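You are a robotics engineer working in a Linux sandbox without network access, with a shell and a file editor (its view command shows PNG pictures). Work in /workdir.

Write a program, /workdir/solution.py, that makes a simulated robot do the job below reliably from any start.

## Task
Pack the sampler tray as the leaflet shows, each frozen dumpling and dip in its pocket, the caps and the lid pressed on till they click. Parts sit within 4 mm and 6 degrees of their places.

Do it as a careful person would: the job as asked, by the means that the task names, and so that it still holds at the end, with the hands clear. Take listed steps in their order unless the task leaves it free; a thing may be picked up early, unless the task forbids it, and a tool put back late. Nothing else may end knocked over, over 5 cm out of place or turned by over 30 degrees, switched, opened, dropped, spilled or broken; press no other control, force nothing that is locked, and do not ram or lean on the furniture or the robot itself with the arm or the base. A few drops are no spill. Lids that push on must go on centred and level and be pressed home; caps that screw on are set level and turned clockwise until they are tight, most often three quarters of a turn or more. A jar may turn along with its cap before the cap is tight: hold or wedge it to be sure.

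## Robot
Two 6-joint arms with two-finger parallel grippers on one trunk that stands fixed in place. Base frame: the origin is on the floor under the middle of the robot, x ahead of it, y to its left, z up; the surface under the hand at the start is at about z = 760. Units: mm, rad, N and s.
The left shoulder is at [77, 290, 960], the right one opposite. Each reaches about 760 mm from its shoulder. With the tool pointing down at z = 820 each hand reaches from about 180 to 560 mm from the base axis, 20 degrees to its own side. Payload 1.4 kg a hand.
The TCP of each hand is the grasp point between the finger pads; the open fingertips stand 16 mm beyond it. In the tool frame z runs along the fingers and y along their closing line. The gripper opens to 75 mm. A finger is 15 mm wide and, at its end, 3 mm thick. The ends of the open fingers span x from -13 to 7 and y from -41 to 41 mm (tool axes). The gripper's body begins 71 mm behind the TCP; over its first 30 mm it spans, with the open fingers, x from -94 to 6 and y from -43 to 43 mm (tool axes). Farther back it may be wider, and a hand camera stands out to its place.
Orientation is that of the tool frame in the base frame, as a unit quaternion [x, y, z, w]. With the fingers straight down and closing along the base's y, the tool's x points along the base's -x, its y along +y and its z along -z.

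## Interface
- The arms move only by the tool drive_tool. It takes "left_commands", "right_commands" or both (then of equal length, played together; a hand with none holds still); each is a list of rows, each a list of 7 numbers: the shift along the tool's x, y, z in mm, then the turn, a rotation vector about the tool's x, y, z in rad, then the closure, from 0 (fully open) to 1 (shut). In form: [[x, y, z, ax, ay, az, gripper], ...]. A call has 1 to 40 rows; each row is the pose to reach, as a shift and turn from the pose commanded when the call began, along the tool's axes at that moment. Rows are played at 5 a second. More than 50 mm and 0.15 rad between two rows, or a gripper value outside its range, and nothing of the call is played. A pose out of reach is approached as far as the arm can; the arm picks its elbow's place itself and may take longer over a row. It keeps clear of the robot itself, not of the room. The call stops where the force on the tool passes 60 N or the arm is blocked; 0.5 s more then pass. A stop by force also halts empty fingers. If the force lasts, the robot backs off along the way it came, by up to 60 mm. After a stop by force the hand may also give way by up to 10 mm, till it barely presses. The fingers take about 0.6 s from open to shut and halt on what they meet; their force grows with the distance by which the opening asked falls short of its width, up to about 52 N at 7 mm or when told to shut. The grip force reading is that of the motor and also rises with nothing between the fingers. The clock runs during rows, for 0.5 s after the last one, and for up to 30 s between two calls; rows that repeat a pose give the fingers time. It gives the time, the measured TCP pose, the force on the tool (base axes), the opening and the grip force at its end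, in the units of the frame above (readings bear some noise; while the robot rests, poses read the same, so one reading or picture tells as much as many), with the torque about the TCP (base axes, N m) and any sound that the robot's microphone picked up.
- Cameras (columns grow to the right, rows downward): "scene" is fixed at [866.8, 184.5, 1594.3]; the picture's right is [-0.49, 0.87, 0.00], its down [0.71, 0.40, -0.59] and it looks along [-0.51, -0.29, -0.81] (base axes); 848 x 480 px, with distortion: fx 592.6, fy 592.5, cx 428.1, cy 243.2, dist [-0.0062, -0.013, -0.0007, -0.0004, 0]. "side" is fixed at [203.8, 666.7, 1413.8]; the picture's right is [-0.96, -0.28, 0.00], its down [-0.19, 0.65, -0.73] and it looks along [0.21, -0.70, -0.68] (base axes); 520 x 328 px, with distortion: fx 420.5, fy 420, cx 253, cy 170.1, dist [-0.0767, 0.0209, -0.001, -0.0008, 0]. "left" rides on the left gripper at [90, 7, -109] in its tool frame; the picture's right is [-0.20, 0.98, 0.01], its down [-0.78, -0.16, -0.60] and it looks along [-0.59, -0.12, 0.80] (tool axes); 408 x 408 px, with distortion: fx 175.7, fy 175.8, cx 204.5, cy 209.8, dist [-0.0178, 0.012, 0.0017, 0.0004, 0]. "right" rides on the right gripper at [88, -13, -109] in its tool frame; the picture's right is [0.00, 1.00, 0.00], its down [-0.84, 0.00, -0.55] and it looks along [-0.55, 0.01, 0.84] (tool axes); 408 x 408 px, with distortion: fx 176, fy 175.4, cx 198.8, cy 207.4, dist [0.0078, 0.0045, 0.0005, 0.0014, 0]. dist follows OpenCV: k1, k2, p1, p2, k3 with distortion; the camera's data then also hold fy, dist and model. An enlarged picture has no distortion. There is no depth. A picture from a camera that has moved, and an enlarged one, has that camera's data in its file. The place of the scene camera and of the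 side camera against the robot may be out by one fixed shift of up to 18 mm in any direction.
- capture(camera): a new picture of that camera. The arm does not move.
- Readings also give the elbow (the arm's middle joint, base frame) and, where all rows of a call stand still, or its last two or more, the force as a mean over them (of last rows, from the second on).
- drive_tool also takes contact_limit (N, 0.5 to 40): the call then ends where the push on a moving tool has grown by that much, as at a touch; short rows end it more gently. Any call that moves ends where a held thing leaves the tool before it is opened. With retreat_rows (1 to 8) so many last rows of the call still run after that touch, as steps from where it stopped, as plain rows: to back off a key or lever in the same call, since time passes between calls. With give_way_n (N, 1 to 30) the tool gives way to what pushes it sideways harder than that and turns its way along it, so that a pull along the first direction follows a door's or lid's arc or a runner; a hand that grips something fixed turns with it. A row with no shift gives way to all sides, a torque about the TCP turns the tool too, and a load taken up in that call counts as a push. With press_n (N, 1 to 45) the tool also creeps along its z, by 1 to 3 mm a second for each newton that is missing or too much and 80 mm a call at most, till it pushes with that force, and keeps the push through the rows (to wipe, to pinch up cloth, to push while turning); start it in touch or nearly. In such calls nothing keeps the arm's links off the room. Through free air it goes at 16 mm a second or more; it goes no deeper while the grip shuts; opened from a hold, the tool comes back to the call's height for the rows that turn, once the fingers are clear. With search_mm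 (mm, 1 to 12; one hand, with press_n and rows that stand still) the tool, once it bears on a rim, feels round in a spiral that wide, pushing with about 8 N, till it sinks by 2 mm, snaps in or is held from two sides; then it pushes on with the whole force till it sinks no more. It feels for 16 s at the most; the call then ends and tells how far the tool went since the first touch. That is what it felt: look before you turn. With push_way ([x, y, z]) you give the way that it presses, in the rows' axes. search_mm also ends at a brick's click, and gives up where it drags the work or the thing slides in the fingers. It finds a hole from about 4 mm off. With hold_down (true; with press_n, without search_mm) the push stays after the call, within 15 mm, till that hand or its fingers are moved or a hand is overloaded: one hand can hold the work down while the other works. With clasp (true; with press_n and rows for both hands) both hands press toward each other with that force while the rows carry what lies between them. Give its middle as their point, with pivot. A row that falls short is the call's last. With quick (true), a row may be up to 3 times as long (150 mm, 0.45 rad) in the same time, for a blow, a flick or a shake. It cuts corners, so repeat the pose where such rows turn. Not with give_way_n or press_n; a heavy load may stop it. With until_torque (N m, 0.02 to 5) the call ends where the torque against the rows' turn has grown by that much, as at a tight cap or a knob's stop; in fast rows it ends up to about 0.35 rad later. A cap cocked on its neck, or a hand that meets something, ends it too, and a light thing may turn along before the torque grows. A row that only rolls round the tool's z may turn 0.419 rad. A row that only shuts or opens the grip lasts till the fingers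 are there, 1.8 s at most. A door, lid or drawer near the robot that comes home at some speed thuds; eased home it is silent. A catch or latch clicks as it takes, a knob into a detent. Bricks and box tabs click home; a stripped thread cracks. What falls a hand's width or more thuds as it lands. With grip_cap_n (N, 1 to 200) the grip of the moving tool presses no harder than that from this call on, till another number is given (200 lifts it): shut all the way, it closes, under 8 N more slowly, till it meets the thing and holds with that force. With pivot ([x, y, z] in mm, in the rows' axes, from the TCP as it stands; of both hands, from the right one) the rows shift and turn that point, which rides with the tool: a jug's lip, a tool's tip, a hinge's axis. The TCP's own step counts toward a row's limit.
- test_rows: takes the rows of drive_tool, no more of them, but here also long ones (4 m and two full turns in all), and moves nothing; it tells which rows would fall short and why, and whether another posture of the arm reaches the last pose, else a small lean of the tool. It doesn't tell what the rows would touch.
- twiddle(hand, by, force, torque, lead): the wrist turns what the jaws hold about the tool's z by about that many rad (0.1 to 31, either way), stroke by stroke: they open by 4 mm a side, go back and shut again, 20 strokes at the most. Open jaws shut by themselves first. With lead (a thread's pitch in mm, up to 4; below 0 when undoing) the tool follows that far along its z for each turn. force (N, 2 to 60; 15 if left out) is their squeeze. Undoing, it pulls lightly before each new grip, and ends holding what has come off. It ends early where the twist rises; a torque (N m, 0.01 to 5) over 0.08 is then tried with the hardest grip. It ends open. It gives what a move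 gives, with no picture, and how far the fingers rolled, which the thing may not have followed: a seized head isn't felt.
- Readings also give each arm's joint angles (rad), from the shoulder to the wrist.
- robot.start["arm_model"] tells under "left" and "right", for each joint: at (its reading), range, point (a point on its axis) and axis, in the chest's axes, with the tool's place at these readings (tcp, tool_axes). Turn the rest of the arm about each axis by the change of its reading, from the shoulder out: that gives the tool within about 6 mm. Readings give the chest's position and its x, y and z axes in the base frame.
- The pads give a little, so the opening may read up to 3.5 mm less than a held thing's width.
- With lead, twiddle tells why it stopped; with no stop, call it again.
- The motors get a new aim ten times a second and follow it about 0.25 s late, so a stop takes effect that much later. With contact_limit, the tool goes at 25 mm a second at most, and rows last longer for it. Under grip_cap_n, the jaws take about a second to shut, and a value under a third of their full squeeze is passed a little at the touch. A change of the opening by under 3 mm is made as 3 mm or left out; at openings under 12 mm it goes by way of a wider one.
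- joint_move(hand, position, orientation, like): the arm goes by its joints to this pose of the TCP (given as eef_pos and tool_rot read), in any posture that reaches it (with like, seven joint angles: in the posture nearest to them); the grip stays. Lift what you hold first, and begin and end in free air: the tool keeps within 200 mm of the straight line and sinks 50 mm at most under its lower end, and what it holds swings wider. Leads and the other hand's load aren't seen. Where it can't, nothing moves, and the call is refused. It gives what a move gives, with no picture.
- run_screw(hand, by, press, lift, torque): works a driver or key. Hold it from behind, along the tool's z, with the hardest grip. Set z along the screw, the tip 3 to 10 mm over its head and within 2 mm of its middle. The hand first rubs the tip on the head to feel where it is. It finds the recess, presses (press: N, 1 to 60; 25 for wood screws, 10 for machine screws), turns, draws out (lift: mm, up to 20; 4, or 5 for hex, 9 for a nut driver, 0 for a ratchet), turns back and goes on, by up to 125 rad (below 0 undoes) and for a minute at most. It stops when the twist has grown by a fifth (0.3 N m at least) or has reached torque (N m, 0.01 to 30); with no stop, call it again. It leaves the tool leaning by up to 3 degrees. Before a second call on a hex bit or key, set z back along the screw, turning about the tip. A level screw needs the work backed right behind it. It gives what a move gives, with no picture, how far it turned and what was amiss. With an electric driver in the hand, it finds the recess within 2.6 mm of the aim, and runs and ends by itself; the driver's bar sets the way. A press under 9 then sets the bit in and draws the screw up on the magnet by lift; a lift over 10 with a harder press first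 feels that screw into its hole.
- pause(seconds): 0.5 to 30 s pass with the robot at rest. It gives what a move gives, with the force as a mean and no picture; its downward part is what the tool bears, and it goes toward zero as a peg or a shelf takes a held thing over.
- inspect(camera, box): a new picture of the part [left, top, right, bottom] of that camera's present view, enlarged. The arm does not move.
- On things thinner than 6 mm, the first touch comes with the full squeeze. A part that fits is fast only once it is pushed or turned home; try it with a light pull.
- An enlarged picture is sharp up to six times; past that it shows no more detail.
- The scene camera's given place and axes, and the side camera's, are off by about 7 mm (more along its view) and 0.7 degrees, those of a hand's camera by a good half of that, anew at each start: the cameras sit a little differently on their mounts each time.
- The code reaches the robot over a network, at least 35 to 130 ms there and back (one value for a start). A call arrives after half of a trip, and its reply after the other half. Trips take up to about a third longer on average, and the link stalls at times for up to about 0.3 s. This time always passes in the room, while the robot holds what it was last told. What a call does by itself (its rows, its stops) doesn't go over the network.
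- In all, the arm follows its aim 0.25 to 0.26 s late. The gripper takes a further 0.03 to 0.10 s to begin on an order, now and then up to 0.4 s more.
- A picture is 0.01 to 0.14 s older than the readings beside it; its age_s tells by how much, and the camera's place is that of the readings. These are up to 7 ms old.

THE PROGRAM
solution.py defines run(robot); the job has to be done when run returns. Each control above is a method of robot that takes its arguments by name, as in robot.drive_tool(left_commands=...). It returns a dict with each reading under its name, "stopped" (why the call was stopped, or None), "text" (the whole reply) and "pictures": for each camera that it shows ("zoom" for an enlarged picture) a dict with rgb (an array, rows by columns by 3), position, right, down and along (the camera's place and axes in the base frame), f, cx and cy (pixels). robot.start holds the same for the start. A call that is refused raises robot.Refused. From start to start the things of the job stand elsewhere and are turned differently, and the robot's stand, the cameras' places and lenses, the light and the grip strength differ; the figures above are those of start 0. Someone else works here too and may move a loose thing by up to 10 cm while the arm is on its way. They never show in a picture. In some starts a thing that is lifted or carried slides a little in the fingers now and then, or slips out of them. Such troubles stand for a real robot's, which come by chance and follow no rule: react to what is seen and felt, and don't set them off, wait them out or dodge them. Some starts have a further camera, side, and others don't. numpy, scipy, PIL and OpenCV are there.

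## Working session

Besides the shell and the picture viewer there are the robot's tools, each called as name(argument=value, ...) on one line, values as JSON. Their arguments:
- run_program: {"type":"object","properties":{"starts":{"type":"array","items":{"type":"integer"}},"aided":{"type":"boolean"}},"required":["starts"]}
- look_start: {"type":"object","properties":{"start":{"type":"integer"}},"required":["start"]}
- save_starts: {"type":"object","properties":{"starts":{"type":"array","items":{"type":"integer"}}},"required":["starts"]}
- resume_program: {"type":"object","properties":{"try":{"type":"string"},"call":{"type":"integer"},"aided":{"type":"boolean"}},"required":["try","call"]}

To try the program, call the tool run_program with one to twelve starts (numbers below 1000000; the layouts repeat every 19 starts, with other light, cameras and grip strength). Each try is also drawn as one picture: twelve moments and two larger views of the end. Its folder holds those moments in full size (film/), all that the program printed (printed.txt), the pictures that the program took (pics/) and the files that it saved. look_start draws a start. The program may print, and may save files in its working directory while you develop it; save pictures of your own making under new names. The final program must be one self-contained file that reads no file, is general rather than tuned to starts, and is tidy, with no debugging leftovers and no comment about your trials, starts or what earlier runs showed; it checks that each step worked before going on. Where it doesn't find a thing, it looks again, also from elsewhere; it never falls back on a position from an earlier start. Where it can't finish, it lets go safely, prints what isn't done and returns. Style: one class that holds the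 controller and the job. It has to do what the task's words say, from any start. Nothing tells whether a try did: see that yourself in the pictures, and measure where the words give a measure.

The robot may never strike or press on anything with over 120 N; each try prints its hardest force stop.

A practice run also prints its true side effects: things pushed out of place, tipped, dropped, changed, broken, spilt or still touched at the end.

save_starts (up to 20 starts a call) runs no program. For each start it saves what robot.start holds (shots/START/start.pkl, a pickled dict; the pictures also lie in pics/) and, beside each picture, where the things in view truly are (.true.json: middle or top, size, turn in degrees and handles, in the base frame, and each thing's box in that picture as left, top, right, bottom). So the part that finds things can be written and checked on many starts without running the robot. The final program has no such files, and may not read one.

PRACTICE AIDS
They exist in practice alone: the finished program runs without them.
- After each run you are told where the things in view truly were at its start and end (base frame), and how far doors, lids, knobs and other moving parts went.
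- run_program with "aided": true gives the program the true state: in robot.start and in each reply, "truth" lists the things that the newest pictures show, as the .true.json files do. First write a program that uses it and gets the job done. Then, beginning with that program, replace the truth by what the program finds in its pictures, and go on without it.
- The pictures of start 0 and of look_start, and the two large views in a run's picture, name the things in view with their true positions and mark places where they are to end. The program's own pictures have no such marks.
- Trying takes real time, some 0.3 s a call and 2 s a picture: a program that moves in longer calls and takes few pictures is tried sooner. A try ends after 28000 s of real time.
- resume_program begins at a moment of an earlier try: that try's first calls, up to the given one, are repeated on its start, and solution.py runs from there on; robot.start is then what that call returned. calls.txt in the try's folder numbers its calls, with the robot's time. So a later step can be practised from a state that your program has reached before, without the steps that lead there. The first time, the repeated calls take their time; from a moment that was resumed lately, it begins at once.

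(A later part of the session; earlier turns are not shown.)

run_program(starts=[248,249,250,251,252,253,254,255,256,257,259,262])

```text
start 248: the program ran to its end; ended at 776 s after 585 calls; force stops 0; side effects: none; picture: runs/046_start248/film.png
truly, at the start (base frame, mm): black sampler tray middle [518.0, 28.0, 776.0], turned -79.0 degrees; frozen white dumpling middle [404.0, 293.0, 789.0], turned -1.0 degrees; frozen white dumpling middle [441.0, 351.0, 789.0], turned 49.0 degrees; frozen white dumpling middle [455.0, 228.0, 789.0], turned 74.0 degrees; frozen green dumpling middle [529.0, 217.0, 789.0], turned -92.0 degrees; frozen green dumpling middle [458.0, 293.0, 789.0], turned -94.0 degrees; frozen green dumpling middle [394.0, 229.0, 789.0], turned -68.0 degrees; frozen purple dumpling middle [360.0, 355.0, 789.0], turned 73.0 degrees; frozen purple dumpling middle [504.0, 289.0, 789.0], turned 77.0 degrees; frozen purple dumpling middle [520.0, 351.0, 789.0], turned -127.0 degrees; red dip pot middle [382.0, -62.0, 784.0], turned -49.0 degrees; yellow dip pot middle [321.0, 235.0, 784.0], turned -163.0 degrees; white pot cap middle [368.0, 87.0, 775.0], turned 14.0 degrees; white pot cap middle [385.0, 4.0, 775.0], turned -115.0 degrees; clear sampler lid middle [582.0, -321.0, 801.0], turned 25.0 degrees; frozen dumpling tray middle [458.0, 293.0, 776.0], turned -80.0 degrees
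truly, at the end (base frame, mm): black sampler tray middle [523.0, 30.0, 776.0], turned -81.0 degrees; frozen white dumpling middle [572.0, -1.0, 790.0], turned -80.0 degrees; frozen white dumpling middle [463.0, 108.0, 790.0], turned -80.0 degrees; frozen white dumpling middle [520.0, 54.0, 790.0], turned -82.0 degrees; frozen green dumpling middle [507.0, 115.0, 790.0], turned 100.0 degrees; frozen green dumpling middle [485.0, -16.0, 790.0], turned -80.0 degrees; frozen green dumpling middle [562.0, 59.0, 790.0], turned -80.0 degrees; frozen purple dumpling middle [554.0, 122.0, 790.0], turned -81.0 degrees; frozen purple dumpling middle [474.0, 44.0, 790.0], turned 100.0 degrees; frozen purple dumpling middle [528.0, -9.0, 790.0], turned 99.0 degrees; red dip pot middle [508.0, -69.0, 789.0], turned -10.0 degrees; yellow dip pot middle [571.0, -58.0, 789.0], turned -155.0 degrees; white pot cap middle [508.0, -69.0, 802.0], turned -27.0 degrees; white pot cap middle [571.0, -58.0, 802.0], turned -121.0 degrees; clear sampler lid middle [523.0, 30.0, 808.0], turned 99.0 degrees; frozen dumpling tray middle [458.0, 293.0, 776.0], turned -80.0 degrees
A purple dumpling isn't where it was last seen.
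The step for a purple dumpling has to be repeated.
A move fell short: stopped in row 6 (right hand): the held thing left the tool; the commanded pose is now the measured one
A teal lid slipped out of the fingers.
The step for a teal lid has to be repeated.
The tray is packed; caps and lid have clicked.

start 249: the program ran to its end; ended at 914 s after 671 calls; force stops 0; side effects: none; picture: runs/046_start249/film.png
truly, at the start (base frame, mm): black sampler tray middle [454.0, -188.0, 771.0], turned -91.0 degrees; frozen white dumpling middle [359.0, 168.0, 784.0], turned 10.0 degrees; frozen white dumpling middle [434.0, 81.0, 784.0], turned -10.0 degrees; frozen white dumpling middle [483.0, 168.0, 784.0], turned -85.0 degrees; frozen green dumpling middle [412.0, 180.0, 784.0], turned 124.0 degrees; frozen green dumpling middle [363.0, 20.0, 784.0], turned -20.0 degrees; frozen green dumpling middle [423.0, 19.0, 784.0], turned -122.0 degrees; frozen purple dumpling middle [341.0, 70.0, 784.0], turned 126.0 degrees; frozen purple dumpling middle [487.0, 80.0, 784.0], turned 82.0 degrees; frozen purple dumpling middle [464.0, -8.0, 784.0], turned -96.0 degrees; red dip pot middle [345.0, -195.0, 779.0], turned 3.0 degrees; yellow dip pot middle [326.0, -89.0, 779.0], turned 64.0 degrees; white pot cap middle [326.0, -344.0, 770.0], turned -164.0 degrees; white pot cap middle [295.0, -487.0, 770.0], turned 9.0 degrees; clear sampler lid middle [435.0, -570.0, 796.0], turned -88.0 degrees; frozen dumpling tray middle [422.0, 84.0, 770.0], turned -90.0 degrees
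truly, at the end (base frame, mm): black sampler tray middle [449.0, -188.0, 771.0], turned -90.0 degrees; frozen white dumpling middle [449.0, -163.0, 785.0], turned 91.0 degrees; frozen white dumpling middle [493.0, -226.0, 785.0], turned 90.0 degrees; frozen white dumpling middle [405.0, -102.0, 785.0], turned -90.0 degrees; frozen green dumpling middle [405.0, -226.0, 785.0], turned -90.0 degrees; frozen green dumpling middle [491.0, -165.0, 785.0], turned 91.0 degrees; frozen green dumpling middle [450.0, -103.0, 785.0], turned 90.0 degrees; frozen purple dumpling middle [493.0, -103.0, 785.0], turned -90.0 degrees; frozen purple dumpling middle [405.0, -163.0, 785.0], turned 90.0 degrees; frozen purple dumpling middle [449.0, -227.0, 785.0], turned -90.0 degrees; red dip pot middle [416.0, -283.0, 784.0], turned 53.0 degrees; yellow dip pot middle [480.0, -281.0, 784.0], turned -67.0 degrees; white pot cap middle [480.0, -281.0, 797.0], turned -129.0 degrees; white pot cap middle [416.0, -283.0, 797.0], turned 45.0 degrees; clear sampler lid middle [449.0, -188.0, 801.0], turned 90.0 degrees
A purple dumpling isn't where it was last seen.
The step for a purple dumpling has to be repeated.
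The tray is packed; caps and lid have clicked.

start 250: the program ran to its end; ended at 807 s after 606 calls; force stops 0; side effects: none; picture: runs/046_start250/film.png
truly, at the start (base frame, mm): black sampler tray middle [512.0, -104.0, 756.0], turned -89.0 degrees; frozen white dumpling middle [337.0, 157.0, 769.0], turned -7.0 degrees; frozen white dumpling middle [448.0, 249.0, 769.0], turned 129.0 degrees; frozen white dumpling middle [401.0, 142.0, 769.0], turned -84.0 degrees; frozen green dumpling middle [449.0, 158.0, 769.0], turned 141.0 degrees; frozen green dumpling middle [351.0, 105.0, 769.0], turned -129.0 degrees; frozen green dumpling middle [404.0, 75.0, 769.0], turned -96.0 degrees; frozen purple dumpling middle [317.0, 234.0, 769.0], turned -64.0 degrees; frozen purple dumpling middle [403.0, 216.0, 769.0], turned -51.0 degrees; frozen purple dumpling middle [454.0, 77.0, 769.0], turned 91.0 degrees; red dip pot middle [441.0, -282.0, 764.0], turned 160.0 degrees; yellow dip pot middle [390.0, -73.0, 764.0], turned 91.0 degrees; white pot cap middle [337.0, -40.0, 755.0], turned -96.0 degrees; white pot cap middle [346.0, -225.0, 755.0], turned 145.0 degrees; clear sampler lid middle [435.0, -504.0, 781.0], turned 72.0 degrees; frozen dumpling tray middle [402.0, 158.0, 755.0], turned -85.0 degrees
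truly, at the end (base frame, mm): black sampler tray middle [505.0, -106.0, 756.0], turned -88.0 degrees; frozen white dumpling middle [549.0, -142.0, 770.0], turned 92.0 degrees; frozen white dumpling middle [505.0, -81.0, 770.0], turned 92.0 degrees; frozen white dumpling middle [458.0, -22.0, 770.0], turned -88.0 degrees; frozen green dumpling middle [503.0, -21.0, 770.0], turned 93.0 degrees; frozen green dumpling middle [548.0, -80.0, 770.0], turned -87.0 degrees; frozen green dumpling middle [463.0, -145.0, 770.0], turned -88.0 degrees; frozen purple dumpling middle [459.0, -83.0, 770.0], turned -88.0 degrees; frozen purple dumpling middle [545.0, -19.0, 770.0], turned -89.0 degrees; frozen purple dumpling middle [505.0, -144.0, 770.0], turned 92.0 degrees; red dip pot middle [476.0, -201.0, 768.0], turned -126.0 degrees; yellow dip pot middle [538.0, -199.0, 768.0], turned 125.0 degrees; white pot cap middle [476.0, -201.0, 781.0], turned -100.0 degrees; white pot cap middle [538.0, -199.0, 781.0], turned 134.0 degrees; clear sampler lid middle [505.0, -106.0, 786.0], turned -88.0 degrees; frozen dumpling tray middle [404.0, 159.0, 755.0], turned -86.0 degrees
A white dumpling doesn't sit well enough in its place.
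The step for a white dumpling has to be repeated.
The tray is packed; caps and lid have clicked.

start 251: the program ran to its end; ended at 922 s after 730 calls; force stops 0; side effects: none; picture: runs/046_start251/film.png
truly, at the start (base frame, mm): black sampler tray middle [432.0, -169.0, 758.0], turned -74.0 degrees; frozen white dumpling middle [302.0, 179.0, 770.0], turned -71.0 degrees; frozen white dumpling middle [413.0, 211.0, 770.0], turned -108.0 degrees; frozen white dumpling middle [412.0, 129.0, 770.0], turned 1.0 degrees; frozen green dumpling middle [361.0, 167.0, 770.0], turned 17.0 degrees; frozen green dumpling middle [357.0, 87.0, 770.0], turned -138.0 degrees; frozen green dumpling middle [296.0, 101.0, 770.0], turned 151.0 degrees; frozen purple dumpling middle [371.0, 41.0, 770.0], turned 68.0 degrees; frozen purple dumpling middle [307.0, 31.0, 770.0], turned -167.0 degrees; frozen purple dumpling middle [428.0, 14.0, 770.0], turned -58.0 degrees; red dip pot middle [333.0, -300.0, 765.0], turned 19.0 degrees; yellow dip pot middle [266.0, -84.0, 765.0], turned -99.0 degrees; white pot cap middle [371.0, -473.0, 757.0], turned -108.0 degrees; white pot cap middle [523.0, -365.0, 757.0], turned -73.0 degrees; clear sampler lid middle [532.0, -592.0, 782.0], turned 131.0 degrees; frozen dumpling tray middle [357.0, 111.0, 757.0], turned -88.0 degrees
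truly, at the end (base frame, mm): black sampler tray middle [438.0, -167.0, 758.0], turned -76.0 degrees; frozen white dumpling middle [433.0, -145.0, 771.0], turned -77.0 degrees; frozen white dumpling middle [377.0, -99.0, 771.0], turned 102.0 degrees; frozen white dumpling middle [488.0, -193.0, 771.0], turned 104.0 degrees; frozen green dumpling middle [417.0, -88.0, 771.0], turned -76.0 degrees; frozen green dumpling middle [407.0, -212.0, 771.0], turned 105.0 degrees; frozen green dumpling middle [472.0, -135.0, 771.0], turned -76.0 degrees; frozen purple dumpling middle [446.0, -202.0, 771.0], turned -75.0 degrees; frozen purple dumpling middle [458.0, -77.0, 771.0], turned -76.0 degrees; frozen purple dumpling middle [390.0, -155.0, 771.0], turned -76.0 degrees; red dip pot middle [430.0, -263.0, 770.0], turned -37.0 degrees; yellow dip pot middle [488.0, -248.0, 770.0], turned 145.0 degrees; white pot cap middle [488.0, -248.0, 782.0], turned -110.0 degrees; white pot cap middle [430.0, -263.0, 782.0], turned -72.0 degrees; clear sampler lid middle [438.0, -167.0, 787.0], turned -76.0 degrees; frozen dumpling tray middle [357.0, 111.0, 757.0], turned -88.0 degrees
A white dumpling doesn't sit well enough in its place.
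The step for a white dumpling has to be repeated.
The step for a teal lid has to be repeated.
The tray is packed; caps and lid have clicked.

start 252: the program ran to its end; ended at 932 s after 744 calls; force stops 0; side effects: none; picture: runs/046_start252/film.png
truly, at the start (base frame, mm): black sampler tray middle [518.0, 83.0, 762.0], turned -40.0 degrees; frozen white dumpling middle [225.0, 361.0, 775.0], turned -14.0 degrees; frozen white dumpling middle [337.0, 273.0, 775.0], turned -85.0 degrees; frozen white dumpling middle [255.0, 417.0, 775.0], turned 35.0 degrees; frozen green dumpling middle [295.0, 233.0, 775.0], turned 36.0 degrees; frozen green dumpling middle [313.0, 330.0, 775.0], turned 153.0 degrees; frozen green dumpling middle [407.0, 282.0, 775.0], turned -168.0 degrees; frozen purple dumpling middle [317.0, 441.0, 775.0], turned 130.0 degrees; frozen purple dumpling middle [373.0, 356.0, 775.0], turned -48.0 degrees; frozen purple dumpling middle [264.0, 293.0, 775.0], turned -43.0 degrees; red dip pot middle [393.0, -48.0, 769.0], turned 134.0 degrees; yellow dip pot middle [333.0, 127.0, 769.0], turned 123.0 degrees; white pot cap middle [416.0, -131.0, 761.0], turned -18.0 degrees; white pot cap middle [282.0, 120.0, 761.0], turned -93.0 degrees; clear sampler lid middle [656.0, -209.0, 786.0], turned -35.0 degrees; frozen dumpling tray middle [303.0, 339.0, 762.0], turned -63.0 degrees
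truly, at the end (base frame, mm): black sampler tray middle [519.0, 84.0, 762.0], turned -41.0 degrees; frozen white dumpling middle [428.0, 107.0, 776.0], turned -39.0 degrees; frozen white dumpling middle [575.0, 90.0, 776.0], turned -43.0 degrees; frozen white dumpling middle [505.0, 98.0, 776.0], turned -41.0 degrees; frozen green dumpling middle [460.0, 136.0, 776.0], turned -41.0 degrees; frozen green dumpling middle [532.0, 129.0, 776.0], turned 139.0 degrees; frozen green dumpling middle [521.0, 27.0, 776.0], turned 139.0 degrees; frozen purple dumpling middle [547.0, 61.0, 776.0], turned 139.0 degrees; frozen purple dumpling middle [487.0, 168.0, 776.0], turned -41.0 degrees; frozen purple dumpling middle [475.0, 68.0, 776.0], turned -40.0 degrees; red dip pot middle [568.0, 2.0, 774.0], turned 130.0 degrees; yellow dip pot middle [606.0, 46.0, 774.0], turned 124.0 degrees; white pot cap middle [568.0, 2.0, 787.0], turned 0.0 degrees; white pot cap middle [606.0, 46.0, 787.0], turned -37.0 degrees; clear sampler lid middle [519.0, 84.0, 792.0], turned -42.0 degrees; frozen dumpling tray middle [303.0, 339.0, 762.0], turned -63.0 degrees
The step for a teal lid has to be repeated.
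The tray is packed; caps and lid have clicked.

start 253: the program ran to its end; ended at 988 s after 707 calls; force stops 0; side effects: none; picture: runs/046_start253/film.png
truly, at the start (base frame, mm): black sampler tray middle [477.0, -112.0, 757.0], turned -101.0 degrees; frozen white dumpling middle [424.0, 174.0, 770.0], turned 111.0 degrees; frozen white dumpling middle [485.0, 222.0, 770.0], turned -144.0 degrees; frozen white dumpling middle [405.0, 99.0, 770.0], turned 0.0 degrees; frozen green dumpling middle [517.0, 142.0, 770.0], turned 50.0 degrees; frozen green dumpling middle [480.0, 166.0, 770.0], turned -143.0 degrees; frozen green dumpling middle [462.0, 111.0, 770.0], turned -126.0 degrees; frozen purple dumpling middle [565.0, 220.0, 770.0], turned 73.0 degrees; frozen purple dumpling middle [408.0, 245.0, 770.0], turned -179.0 degrees; frozen purple dumpling middle [531.0, 95.0, 770.0], turned 80.0 degrees; red dip pot middle [362.0, -84.0, 764.0], turned 75.0 degrees; yellow dip pot middle [340.0, -205.0, 764.0], turned -177.0 degrees; white pot cap middle [326.0, -135.0, 756.0], turned -122.0 degrees; white pot cap middle [298.0, -326.0, 756.0], turned 101.0 degrees; clear sampler lid middle [441.0, -421.0, 781.0], turned -141.0 degrees; frozen dumpling tray middle [472.0, 171.0, 757.0], turned -99.0 degrees
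truly, at the end (base frame, mm): black sampler tray middle [477.0, -111.0, 757.0], turned -101.0 degrees; frozen white dumpling middle [482.0, -90.0, 771.0], turned 81.0 degrees; frozen white dumpling middle [452.0, -24.0, 771.0], turned -101.0 degrees; frozen white dumpling middle [511.0, -155.0, 771.0], turned 80.0 degrees; frozen green dumpling middle [429.0, -140.0, 771.0], turned 79.0 degrees; frozen green dumpling middle [492.0, -32.0, 771.0], turned 79.0 degrees; frozen green dumpling middle [523.0, -96.0, 771.0], turned 80.0 degrees; frozen purple dumpling middle [469.0, -146.0, 771.0], turned 80.0 degrees; frozen purple dumpling middle [534.0, -38.0, 771.0], turned -102.0 degrees; frozen purple dumpling middle [441.0, -80.0, 771.0], turned 79.0 degrees; red dip pot middle [430.0, -192.0, 769.0], turned 89.0 degrees; yellow dip pot middle [489.0, -206.0, 769.0], turned -115.0 degrees; white pot cap middle [430.0, -192.0, 782.0], turned -166.0 degrees; white pot cap middle [489.0, -206.0, 782.0], turned 168.0 degrees; clear sampler lid middle [477.0, -111.0, 786.0], turned -101.0 degrees; frozen dumpling tray middle [472.0, 171.0, 757.0], turned -99.0 degrees
A purple dumpling doesn't sit well enough in its place.
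The step for a purple dumpling has to be repeated.
The tray is packed; caps and lid have clicked.

start 254: the program ran to its end; ended at 1147 s after 828 calls; force stops 0; side effects: none; picture: runs/046_start254/film.png
truly, at the start (base frame, mm): black sampler tray middle [536.0, -120.0, 768.0], turned -83.0 degrees; frozen white dumpling middle [470.0, 301.0, 781.0], turned 104.0 degrees; frozen white dumpling middle [498.0, 134.0, 781.0], turned -175.0 degrees; frozen white dumpling middle [440.0, 161.0, 781.0], turned -20.0 degrees; frozen green dumpling middle [591.0, 236.0, 781.0], turned 29.0 degrees; frozen green dumpling middle [514.0, 202.0, 781.0], turned 38.0 degrees; frozen green dumpling middle [582.0, 179.0, 781.0], turned 149.0 degrees; frozen purple dumpling middle [532.0, 288.0, 781.0], turned 139.0 degrees; frozen purple dumpling middle [457.0, 206.0, 781.0], turned 158.0 degrees; frozen purple dumpling middle [559.0, 130.0, 781.0], turned -173.0 degrees; red dip pot middle [416.0, -33.0, 775.0], turned 4.0 degrees; yellow dip pot middle [433.0, 59.0, 775.0], turned 11.0 degrees; white pot cap middle [369.0, -222.0, 767.0], turned -66.0 degrees; white pot cap middle [382.0, -148.0, 767.0], turned 104.0 degrees; clear sampler lid middle [487.0, -453.0, 792.0], turned 87.0 degrees; frozen dumpling tray middle [521.0, 209.0, 768.0], turned -102.0 degrees
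truly, at the end (base frame, mm): black sampler tray middle [532.0, -124.0, 768.0], turned -84.0 degrees; frozen white dumpling middle [481.0, -46.0, 782.0], turned 99.0 degrees; frozen white dumpling middle [530.0, -100.0, 782.0], turned 97.0 degrees; frozen white dumpling middle [579.0, -154.0, 782.0], turned -83.0 degrees; frozen green dumpling middle [572.0, -97.0, 782.0], turned -83.0 degrees; frozen green dumpling middle [495.0, -166.0, 782.0], turned 96.0 degrees; frozen green dumpling middle [524.0, -44.0, 782.0], turned 95.0 degrees; frozen purple dumpling middle [489.0, -105.0, 782.0], turned 99.0 degrees; frozen purple dumpling middle [536.0, -159.0, 782.0], turned 98.0 degrees; frozen purple dumpling middle [565.0, -35.0, 782.0], turned 96.0 degrees; red dip pot middle [512.0, -218.0, 780.0], turned 63.0 degrees; yellow dip pot middle [571.0, -211.0, 780.0], turned 7.0 degrees; white pot cap middle [571.0, -211.0, 793.0], turned -65.0 degrees; white pot cap middle [512.0, -218.0, 793.0], turned 78.0 degrees; clear sampler lid middle [532.0, -124.0, 797.0], turned 97.0 degrees; frozen dumpling tray middle [521.0, 209.0, 768.0], turned -102.0 degrees
A white dumpling doesn't sit well enough in its place.
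The step for a white dumpling has to be repeated.
A purple dumpling doesn't sit well enough in its place.
The step for a purple dumpling has to be repeated.
A purple dumpling isn't where it was last seen.
The step for a purple dumpling has to be repeated.
A purple dumpling doesn't sit well enough in its place.
The step for a purple dumpling has to be repeated.
The tray is packed; caps and lid have clicked.

start 255: the program ran to its end; ended at 1049 s after 769 calls; force stops 0; side effects: none; picture: runs/046_start255/film.png
truly, at the start (base frame, mm): black sampler tray middle [492.0, -155.0, 772.0], turned -71.0 degrees; frozen white dumpling middle [320.0, 228.0, 785.0], turned -60.0 degrees; frozen white dumpling middle [328.0, 132.0, 785.0], turned -142.0 degrees; frozen white dumpling middle [385.0, 158.0, 785.0], turned 105.0 degrees; frozen green dumpling middle [459.0, 141.0, 785.0], turned 169.0 degrees; frozen green dumpling middle [454.0, 222.0, 785.0], turned 132.0 degrees; frozen green dumpling middle [465.0, 99.0, 785.0], turned -3.0 degrees; frozen purple dumpling middle [336.0, 71.0, 785.0], turned -28.0 degrees; frozen purple dumpling middle [372.0, 252.0, 785.0], turned -14.0 degrees; frozen purple dumpling middle [413.0, 75.0, 785.0], turned 74.0 degrees; red dip pot middle [375.0, -165.0, 780.0], turned 57.0 degrees; yellow dip pot middle [349.0, -247.0, 780.0], turned 161.0 degrees; white pot cap middle [351.0, -36.0, 772.0], turned -108.0 degrees; white pot cap middle [465.0, -338.0, 772.0], turned -28.0 degrees; clear sampler lid middle [454.0, -469.0, 796.0], turned -160.0 degrees; frozen dumpling tray middle [392.0, 157.0, 772.0], turned -78.0 degrees
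truly, at the end (base frame, mm): black sampler tray middle [493.0, -155.0, 772.0], turned -71.0 degrees; frozen white dumpling middle [428.0, -92.0, 786.0], turned -70.0 degrees; frozen white dumpling middle [543.0, -173.0, 786.0], turned 110.0 degrees; frozen white dumpling middle [485.0, -135.0, 786.0], turned 109.0 degrees; frozen green dumpling middle [468.0, -80.0, 786.0], turned 110.0 degrees; frozen green dumpling middle [526.0, -119.0, 786.0], turned 108.0 degrees; frozen green dumpling middle [465.0, -200.0, 786.0], turned -72.0 degrees; frozen purple dumpling middle [505.0, -65.0, 786.0], turned 109.0 degrees; frozen purple dumpling middle [446.0, -147.0, 786.0], turned -71.0 degrees; frozen purple dumpling middle [504.0, -190.0, 786.0], turned -71.0 degrees; red dip pot middle [492.0, -248.0, 784.0], turned -55.0 degrees; yellow dip pot middle [548.0, -230.0, 784.0], turned 89.0 degrees; white pot cap middle [548.0, -230.0, 797.0], turned -137.0 degrees; white pot cap middle [492.0, -248.0, 797.0], turned -58.0 degrees; clear sampler lid middle [493.0, -155.0, 801.0], turned -71.0 degrees; frozen dumpling tray middle [392.0, 157.0, 772.0], turned -78.0 degrees
The tray is packed; caps and lid have clicked.

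start 256: the program ran to its end; ended at 819 s after 602 calls; force stops 0; side effects: none; picture: runs/046_start256/film.png
truly, at the start (base frame, mm): black sampler tray middle [506.0, -234.0, 759.0], turned -107.0 degrees; frozen white dumpling middle [577.0, 130.0, 772.0], turned 158.0 degrees; frozen white dumpling middle [429.0, 17.0, 772.0], turned -81.0 degrees; frozen white dumpling middle [523.0, 29.0, 772.0], turned 35.0 degrees; frozen green dumpling middle [509.0, 161.0, 772.0], turned 81.0 degrees; frozen green dumpling middle [560.0, 75.0, 772.0], turned 94.0 degrees; frozen green dumpling middle [444.0, 89.0, 772.0], turned -168.0 degrees; frozen purple dumpling middle [517.0, 95.0, 772.0], turned -128.0 degrees; frozen purple dumpling middle [462.0, 173.0, 772.0], turned -104.0 degrees; frozen purple dumpling middle [548.0, -14.0, 772.0], turned 88.0 degrees; red dip pot middle [364.0, -427.0, 767.0], turned 11.0 degrees; yellow dip pot middle [373.0, -80.0, 767.0], turned 126.0 degrees; white pot cap middle [539.0, -426.0, 758.0], turned 143.0 degrees; white pot cap middle [351.0, -241.0, 758.0], turned 17.0 degrees; clear sampler lid middle [477.0, -614.0, 785.0], turned 15.0 degrees; frozen dumpling tray middle [516.0, 80.0, 758.0], turned -96.0 degrees
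truly, at the end (base frame, mm): black sampler tray middle [511.0, -234.0, 759.0], turned -106.0 degrees; frozen white dumpling middle [493.0, -138.0, 773.0], turned -107.0 degrees; frozen white dumpling middle [543.0, -283.0, 773.0], turned -106.0 degrees; frozen white dumpling middle [517.0, -209.0, 773.0], turned 74.0 degrees; frozen green dumpling middle [535.0, -148.0, 773.0], turned 73.0 degrees; frozen green dumpling middle [457.0, -258.0, 773.0], turned 74.0 degrees; frozen green dumpling middle [560.0, -224.0, 773.0], turned -108.0 degrees; frozen purple dumpling middle [580.0, -163.0, 773.0], turned -107.0 degrees; frozen purple dumpling middle [499.0, -270.0, 773.0], turned -109.0 degrees; frozen purple dumpling middle [476.0, -196.0, 773.0], turned 74.0 degrees; red dip pot middle [452.0, -315.0, 772.0], turned 84.0 degrees; yellow dip pot middle [513.0, -335.0, 772.0], turned 19.0 degrees; white pot cap middle [452.0, -315.0, 785.0], turned 160.0 degrees; white pot cap middle [513.0, -335.0, 785.0], turned -30.0 degrees; clear sampler lid middle [511.0, -234.0, 790.0], turned 74.0 degrees
The tray is packed; caps and lid have clicked.

start 257: the program ran to its end; ended at 818 s after 600 calls; force stops 0; side effects: none; picture: runs/046_start257/film.png
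truly, at the start (base frame, mm): black sampler tray middle [530.0, 81.0, 770.0], turned -90.0 degrees; frozen white dumpling middle [425.0, 362.0, 783.0], turned 64.0 degrees; frozen white dumpling middle [366.0, 312.0, 783.0], turned 80.0 degrees; frozen white dumpling middle [519.0, 291.0, 783.0], turned 39.0 degrees; frozen green dumpling middle [404.0, 438.0, 783.0], turned 132.0 degrees; frozen green dumpling middle [462.0, 419.0, 783.0], turned -9.0 degrees; frozen green dumpling middle [491.0, 359.0, 783.0], turned -152.0 degrees; frozen purple dumpling middle [333.0, 397.0, 783.0], turned -51.0 degrees; frozen purple dumpling middle [464.0, 303.0, 783.0], turned -146.0 degrees; frozen purple dumpling middle [403.0, 254.0, 783.0], turned -8.0 degrees; red dip pot middle [317.0, 491.0, 778.0], turned 179.0 degrees; yellow dip pot middle [336.0, 136.0, 778.0], turned -50.0 degrees; white pot cap middle [381.0, 18.0, 769.0], turned -116.0 degrees; white pot cap middle [402.0, -96.0, 769.0], turned -96.0 degrees; clear sampler lid middle [590.0, -220.0, 795.0], turned -56.0 degrees; frozen dumpling tray middle [438.0, 352.0, 769.0], turned -66.0 degrees
truly, at the end (base frame, mm): black sampler tray middle [535.0, 81.0, 770.0], turned -91.0 degrees; frozen white dumpling middle [534.0, 103.0, 784.0], turned 87.0 degrees; frozen white dumpling middle [576.0, 45.0, 784.0], turned 89.0 degrees; frozen white dumpling middle [493.0, 166.0, 784.0], turned -91.0 degrees; frozen green dumpling middle [577.0, 101.0, 784.0], turned 94.0 degrees; frozen green dumpling middle [535.0, 165.0, 784.0], turned 89.0 degrees; frozen green dumpling middle [492.0, 43.0, 784.0], turned 89.0 degrees; frozen purple dumpling middle [533.0, 43.0, 784.0], turned 89.0 degrees; frozen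 purple dumpling middle [491.0, 104.0, 784.0], turned 89.0 degrees; frozen purple dumpling middle [578.0, 164.0, 784.0], turned 89.0 degrees; red dip pot middle [503.0, -11.0, 782.0], turned 50.0 degrees; yellow dip pot middle [563.0, -12.0, 782.0], turned -79.0 degrees; white pot cap middle [503.0, -11.0, 795.0], turned -108.0 degrees; white pot cap middle [563.0, -12.0, 795.0], turned -104.0 degrees; clear sampler lid middle [535.0, 81.0, 800.0], turned -91.0 degrees; frozen dumpling tray middle [438.0, 352.0, 769.0], turned -66.0 degrees
The tray is packed; caps and lid have clicked.

start 259: the program ran to its end; ended at 1097 s after 748 calls; force stops 0; side effects: none; picture: runs/046_start259/film.png
truly, at the start (base frame, mm): black sampler tray middle [535.0, -95.0, 771.0], turned -94.0 degrees; frozen white dumpling middle [590.0, 116.0, 784.0], turned -168.0 degrees; frozen white dumpling middle [462.0, 244.0, 784.0], turned 143.0 degrees; frozen white dumpling middle [477.0, 185.0, 784.0], turned 68.0 degrees; frozen green dumpling middle [534.0, 241.0, 784.0], turned 170.0 degrees; frozen green dumpling middle [591.0, 229.0, 784.0], turned -41.0 degrees; frozen green dumpling middle [584.0, 179.0, 784.0], turned 158.0 degrees; frozen purple dumpling middle [475.0, 114.0, 784.0], turned -114.0 degrees; frozen purple dumpling middle [529.0, 108.0, 784.0], turned 163.0 degrees; frozen purple dumpling middle [528.0, 161.0, 784.0], turned 153.0 degrees; red dip pot middle [362.0, 62.0, 778.0], turned -154.0 degrees; yellow dip pot middle [409.0, -37.0, 778.0], turned 143.0 degrees; white pot cap middle [337.0, -167.0, 770.0], turned 141.0 degrees; white pot cap middle [424.0, -306.0, 770.0], turned -46.0 degrees; clear sampler lid middle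 [438.0, -430.0, 795.0], turned -179.0 degrees
truly, at the end (base frame, mm): black sampler tray middle [528.0, -94.0, 771.0], turned -93.0 degrees; frozen white dumpling middle [491.0, -11.0, 784.0], turned 86.0 degrees; frozen white dumpling middle [529.0, -70.0, 784.0], turned -92.0 degrees; frozen white dumpling middle [569.0, -135.0, 784.0], turned 87.0 degrees; frozen green dumpling middle [572.0, -72.0, 784.0], turned -96.0 degrees; frozen green dumpling middle [531.0, -15.0, 784.0], turned -90.0 degrees; frozen green dumpling middle [485.0, -127.0, 784.0], turned 88.0 degrees; frozen purple dumpling middle [526.0, -130.0, 784.0], turned -93.0 degrees; frozen purple dumpling middle [489.0, -70.0, 784.0], turned -93.0 degrees; frozen purple dumpling middle [575.0, -17.0, 784.0], turned 88.0 degrees; red dip pot middle [494.0, -181.0, 783.0], turned -148.0 degrees; yellow dip pot middle [552.0, -185.0, 783.0], turned 145.0 degrees; white pot cap middle [552.0, -185.0, 795.0], turned 129.0 degrees; white pot cap middle [494.0, -181.0, 795.0], turned -12.0 degrees; clear sampler lid middle [528.0, -94.0, 800.0], turned -93.0 degrees
A white dumpling doesn't sit well enough in its place.
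The step for a white dumpling has to be repeated.
The tray is packed; caps and lid have clicked.

start 262: the program ran to its end; ended at 1196 s after 926 calls; force stops 0; side effects: none; picture: runs/046_start262/film.png
truly, at the start (base frame, mm): black sampler tray middle [592.0, -115.0, 763.0], turned -77.0 degrees; frozen white dumpling middle [442.0, 201.0, 776.0], turned 129.0 degrees; frozen white dumpling middle [566.0, 201.0, 776.0], turned 68.0 degrees; frozen white dumpling middle [514.0, 180.0, 776.0], turned -70.0 degrees; frozen green dumpling middle [585.0, 107.0, 776.0], turned -164.0 degrees; frozen green dumpling middle [467.0, 105.0, 776.0], turned -62.0 degrees; frozen green dumpling middle [510.0, 105.0, 776.0], turned -107.0 degrees; frozen purple dumpling middle [552.0, 259.0, 776.0], turned 51.0 degrees; frozen purple dumpling middle [428.0, 148.0, 776.0], turned 32.0 degrees; frozen purple dumpling middle [477.0, 243.0, 776.0], turned 6.0 degrees; red dip pot middle [437.0, -56.0, 771.0], turned 100.0 degrees; yellow dip pot middle [466.0, -175.0, 771.0], turned 130.0 degrees; white pot cap middle [496.0, -395.0, 762.0], turned 139.0 degrees; white pot cap middle [430.0, -233.0, 762.0], turned 177.0 degrees; clear sampler lid middle [668.0, -359.0, 788.0], turned -157.0 degrees; frozen dumpling tray middle [508.0, 169.0, 763.0], turned -74.0 degrees
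truly, at the end (base frame, mm): black sampler tray middle [586.0, -116.0, 763.0], turned -77.0 degrees; frozen white dumpling middle [638.0, -142.0, 777.0], turned 102.0 degrees; frozen white dumpling middle [527.0, -44.0, 777.0], turned -76.0 degrees; frozen white dumpling middle [582.0, -95.0, 777.0], turned -77.0 degrees; frozen green dumpling middle [567.0, -34.0, 777.0], turned 100.0 degrees; frozen green dumpling middle [625.0, -84.0, 777.0], turned -83.0 degrees; frozen green dumpling middle [554.0, -160.0, 777.0], turned 103.0 degrees; frozen purple dumpling middle [539.0, -103.0, 777.0], turned -78.0 degrees; frozen purple dumpling middle [596.0, -150.0, 777.0], turned -76.0 degrees; frozen purple dumpling middle [608.0, -25.0, 777.0], turned -76.0 degrees; red dip pot middle [577.0, -210.0, 775.0], turned 103.0 degrees; yellow dip pot middle [637.0, -197.0, 775.0], turned 153.0 degrees; white pot cap middle [577.0, -210.0, 788.0], turned 131.0 degrees; white pot cap middle [637.0, -197.0, 788.0], turned 148.0 degrees; clear sampler lid middle [586.0, -116.0, 793.0], turned 103.0 degrees
A white dumpling doesn't sit well enough in its place.
The step for a white dumpling has to be repeated.
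A green dumpling doesn't sit well enough in its place.
The step for a green dumpling has to be repeated.
The tray is packed; caps and lid have clicked.
```

```bash
cd /workdir; ls; ls runs | tail -20; ls runs/046_start248; cat tools/endchk.py; diff solution.py /tmp/final_046.py && echo same
```

```text
dev
leaflet_rect.png
pics
runs
shots
solution.py
src
start0
tools
view
045_start240
045_start241
045_start242
045_start243
045_start244
045_start245
045_start246
045_start247
046_start248
046_start249
046_start250
046_start251
046_start252
046_start253
046_start254
046_start255
046_start256
046_start257
046_start259
046_start262
calls.txt
film
film.png
pics
printed.txt
solution.py
import sys,numpy as np
L=np.array([(x,y) for y in (43.9,0,-43.9) for x in (-85.05,-23.58,37.89)]);R=np.array([(93.55,31.2),(93.55,-31.2)])
for line in sys.stdin:
    if not line.strip(): continue
    n,*g=line.split(';'); g=[np.array(x.split(),float) for x in g]
    t=g[0];a=np.radians(t[2]);M=np.array([[np.cos(a),-np.sin(a)],[np.sin(a),np.cos(a)]])
    d=np.array([(x[:2]-t[:2])@M for x in g[1:10]]);p=np.array([(x[:2]-t[:2])@M for x in g[10:12]])
    i=np.linalg.norm(d[:,None]-L,axis=2).argmin(1);j=np.linalg.norm(p[:,None]-R,axis=2).argmin(1)
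    A=np.r_[L[i],R[j]];B=np.r_[d,p];s=(A*B).sum()/(A*A).sum();e=np.linalg.norm(B-s*A,axis=1)
    yaw=[abs((x[2]-t[2]+90)%180-90) for x in g[1:10]]
    plan=['?']*9
    for k,c in zip(i,'wwwgggppp'):plan[k]=c
    print(n,'scale %.3f max dumpling %.1f mm %d deg, pots %.1f mm'%(s,e[:9].max(),max(yaw),e[9:].max()),''.join(plan),'red at',j[0],'yellow at',j[1])
same
```

```bash
cd /workdir; cat runs/046_start248/printed.txt; ls runs/046_start248/film; ls runs/046_start248/pics | tail -20; cat runs/046_start262/printed.txt
```

```text
A purple dumpling isn't where it was last seen.
The step for a purple dumpling has to be repeated.
A move fell short: stopped in row 6 (right hand): the held thing left the tool; the commanded pose is now the measured one
A teal lid slipped out of the fingers.
The step for a teal lid has to be repeated.
The tray is packed; caps and lid have clicked.
00_0s.png
01_42s.png
02_68s.png
03_106s.png
04_136s.png
05_195s.png
06_246s.png
07_340s.png
08_427s.png
09_588s.png
10_689s.png
11_776s.png
575_zoom.json
575_zoom.png
579_zoom.json
579_zoom.png
583_zoom.json
583_zoom.png
586_zoom.json
586_zoom.png
588_zoom.json
588_zoom.png
590_zoom.json
590_zoom.png
603_zoom.json
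603_zoom.png
611_zoom.json
611_zoom.png
618_zoom.json
618_zoom.png
621_zoom.json
621_zoom.png
A white dumpling doesn't sit well enough in its place.
The step for a white dumpling has to be repeated.
A green dumpling doesn't sit well enough in its place.
The step for a green dumpling has to be repeated.
The tray is packed; caps and lid have clicked.
```

View /workdir/runs/046_start248/film.png

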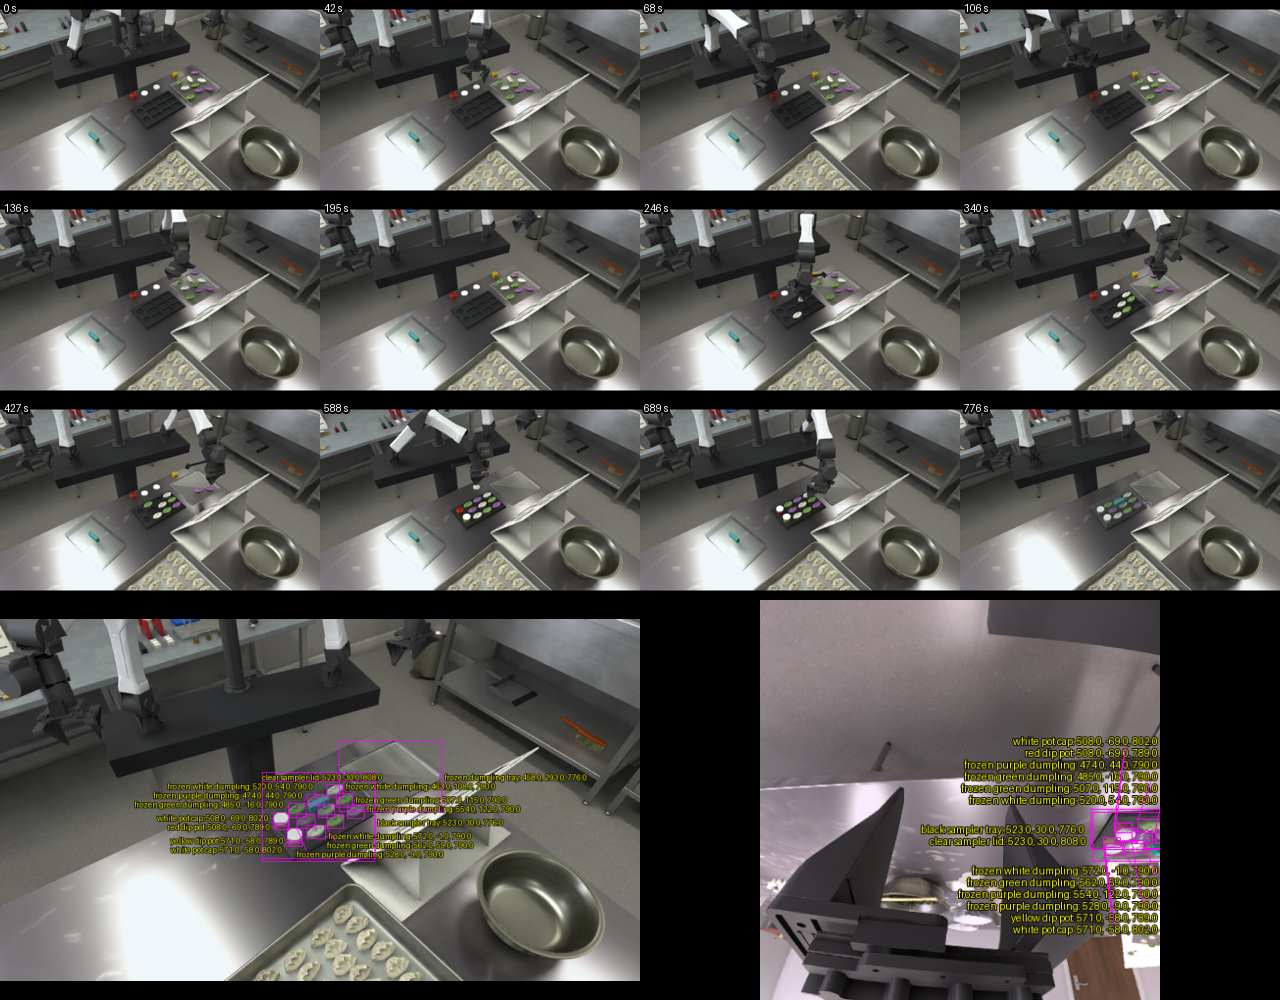

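View /workdir/runs/046_start262/film.png

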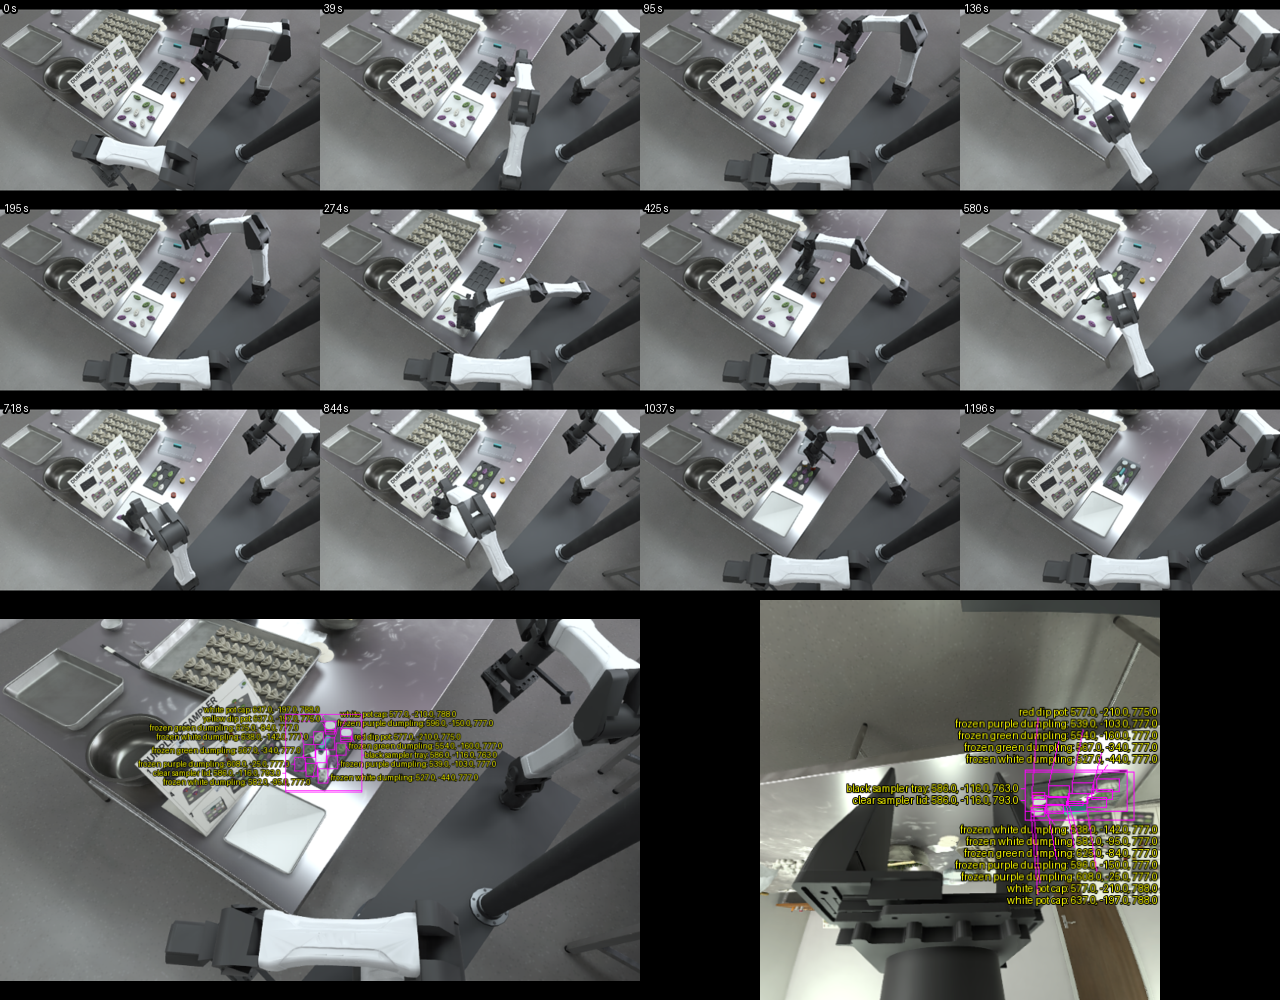

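```bash
cd /workdir; tail -90 runs/046_start248/calls.txt | cut -c1-260
```

```text
496 657.7 s drive_tool
497 658.6 s drive_tool
498 659.6 s drive_tool
499 660.6 s drive_tool
500 661.4 s drive_tool
501 661.5 s inspect
502 663.3 s drive_tool
503 666.2 s drive_tool
504 668.6 s drive_tool
505 670.0 s drive_tool
506 671.4 s drive_tool
507 671.4 s inspect
508 673.8 s drive_tool
509 673.9 s inspect
510 678.1 s drive_tool
511 678.2 s inspect
512 681.3 s drive_tool
513 685.1 s drive_tool
514 685.2 s inspect
515 685.8 s inspect
516 686.5 s inspect
517 686.7 s inspect
518 687.3 s inspect
519 688.0 s inspect
520 688.1 s inspect
521 688.9 s inspect
522 689.6 s inspect
523 690.4 s inspect
524 694.4 s drive_tool
525 698.2 s drive_tool
526 698.2 s inspect
527 699.7 s drive_tool
528 700.7 s drive_tool
529 701.7 s drive_tool
530 701.7 s inspect
531 703.0 s drive_tool
532 704.0 s drive_tool
533 704.8 s drive_tool
534 704.8 s inspect
535 706.5 s drive_tool
536 708.2 s drive_tool
537 708.3 s inspect
538 711.8 s drive_tool
539 711.8 s inspect
540 714.0 s drive_tool
541 714.3 s inspect
542 715.8 s drive_tool
543 716.8 s drive_tool
544 717.8 s drive_tool
545 718.8 s drive_tool
546 719.7 s drive_tool
547 720.7 s drive_tool
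548 722.1 s drive_tool
549 723.5 s drive_tool
550 725.1 s drive_tool
551 725.9 s drive_tool
552 726.9 s drive_tool
553 726.9 s inspect
554 728.5 s drive_tool
555 729.5 s drive_tool
556 730.4 s drive_tool
557 732.0 s drive_tool
558 733.2 s drive_tool
559 734.6 s drive_tool
560 735.8 s drive_tool
561 735.9 s inspect
562 737.5 s drive_tool
563 738.5 s drive_tool
564 739.9 s drive_tool
565 741.0 s drive_tool
566 742.0 s drive_tool
567 743.4 s drive_tool
568 743.5 s inspect
569 748.6 s drive_tool
570 752.8 s drive_tool
571 752.9 s inspect
572 758.8 s drive_tool
573 760.2 s drive_tool
574 761.2 s drive_tool
575 762.2 s drive_tool
576 763.2 s drive_tool
577 764.2 s drive_tool
578 765.1 s drive_tool
579 766.1 s drive_tool
580 767.1 s drive_tool
581 768.1 s drive_tool
582 769.5 s drive_tool
583 770.9 s drive_tool
584 772.2 s drive_tool
585 776.4 s drive_tool
```

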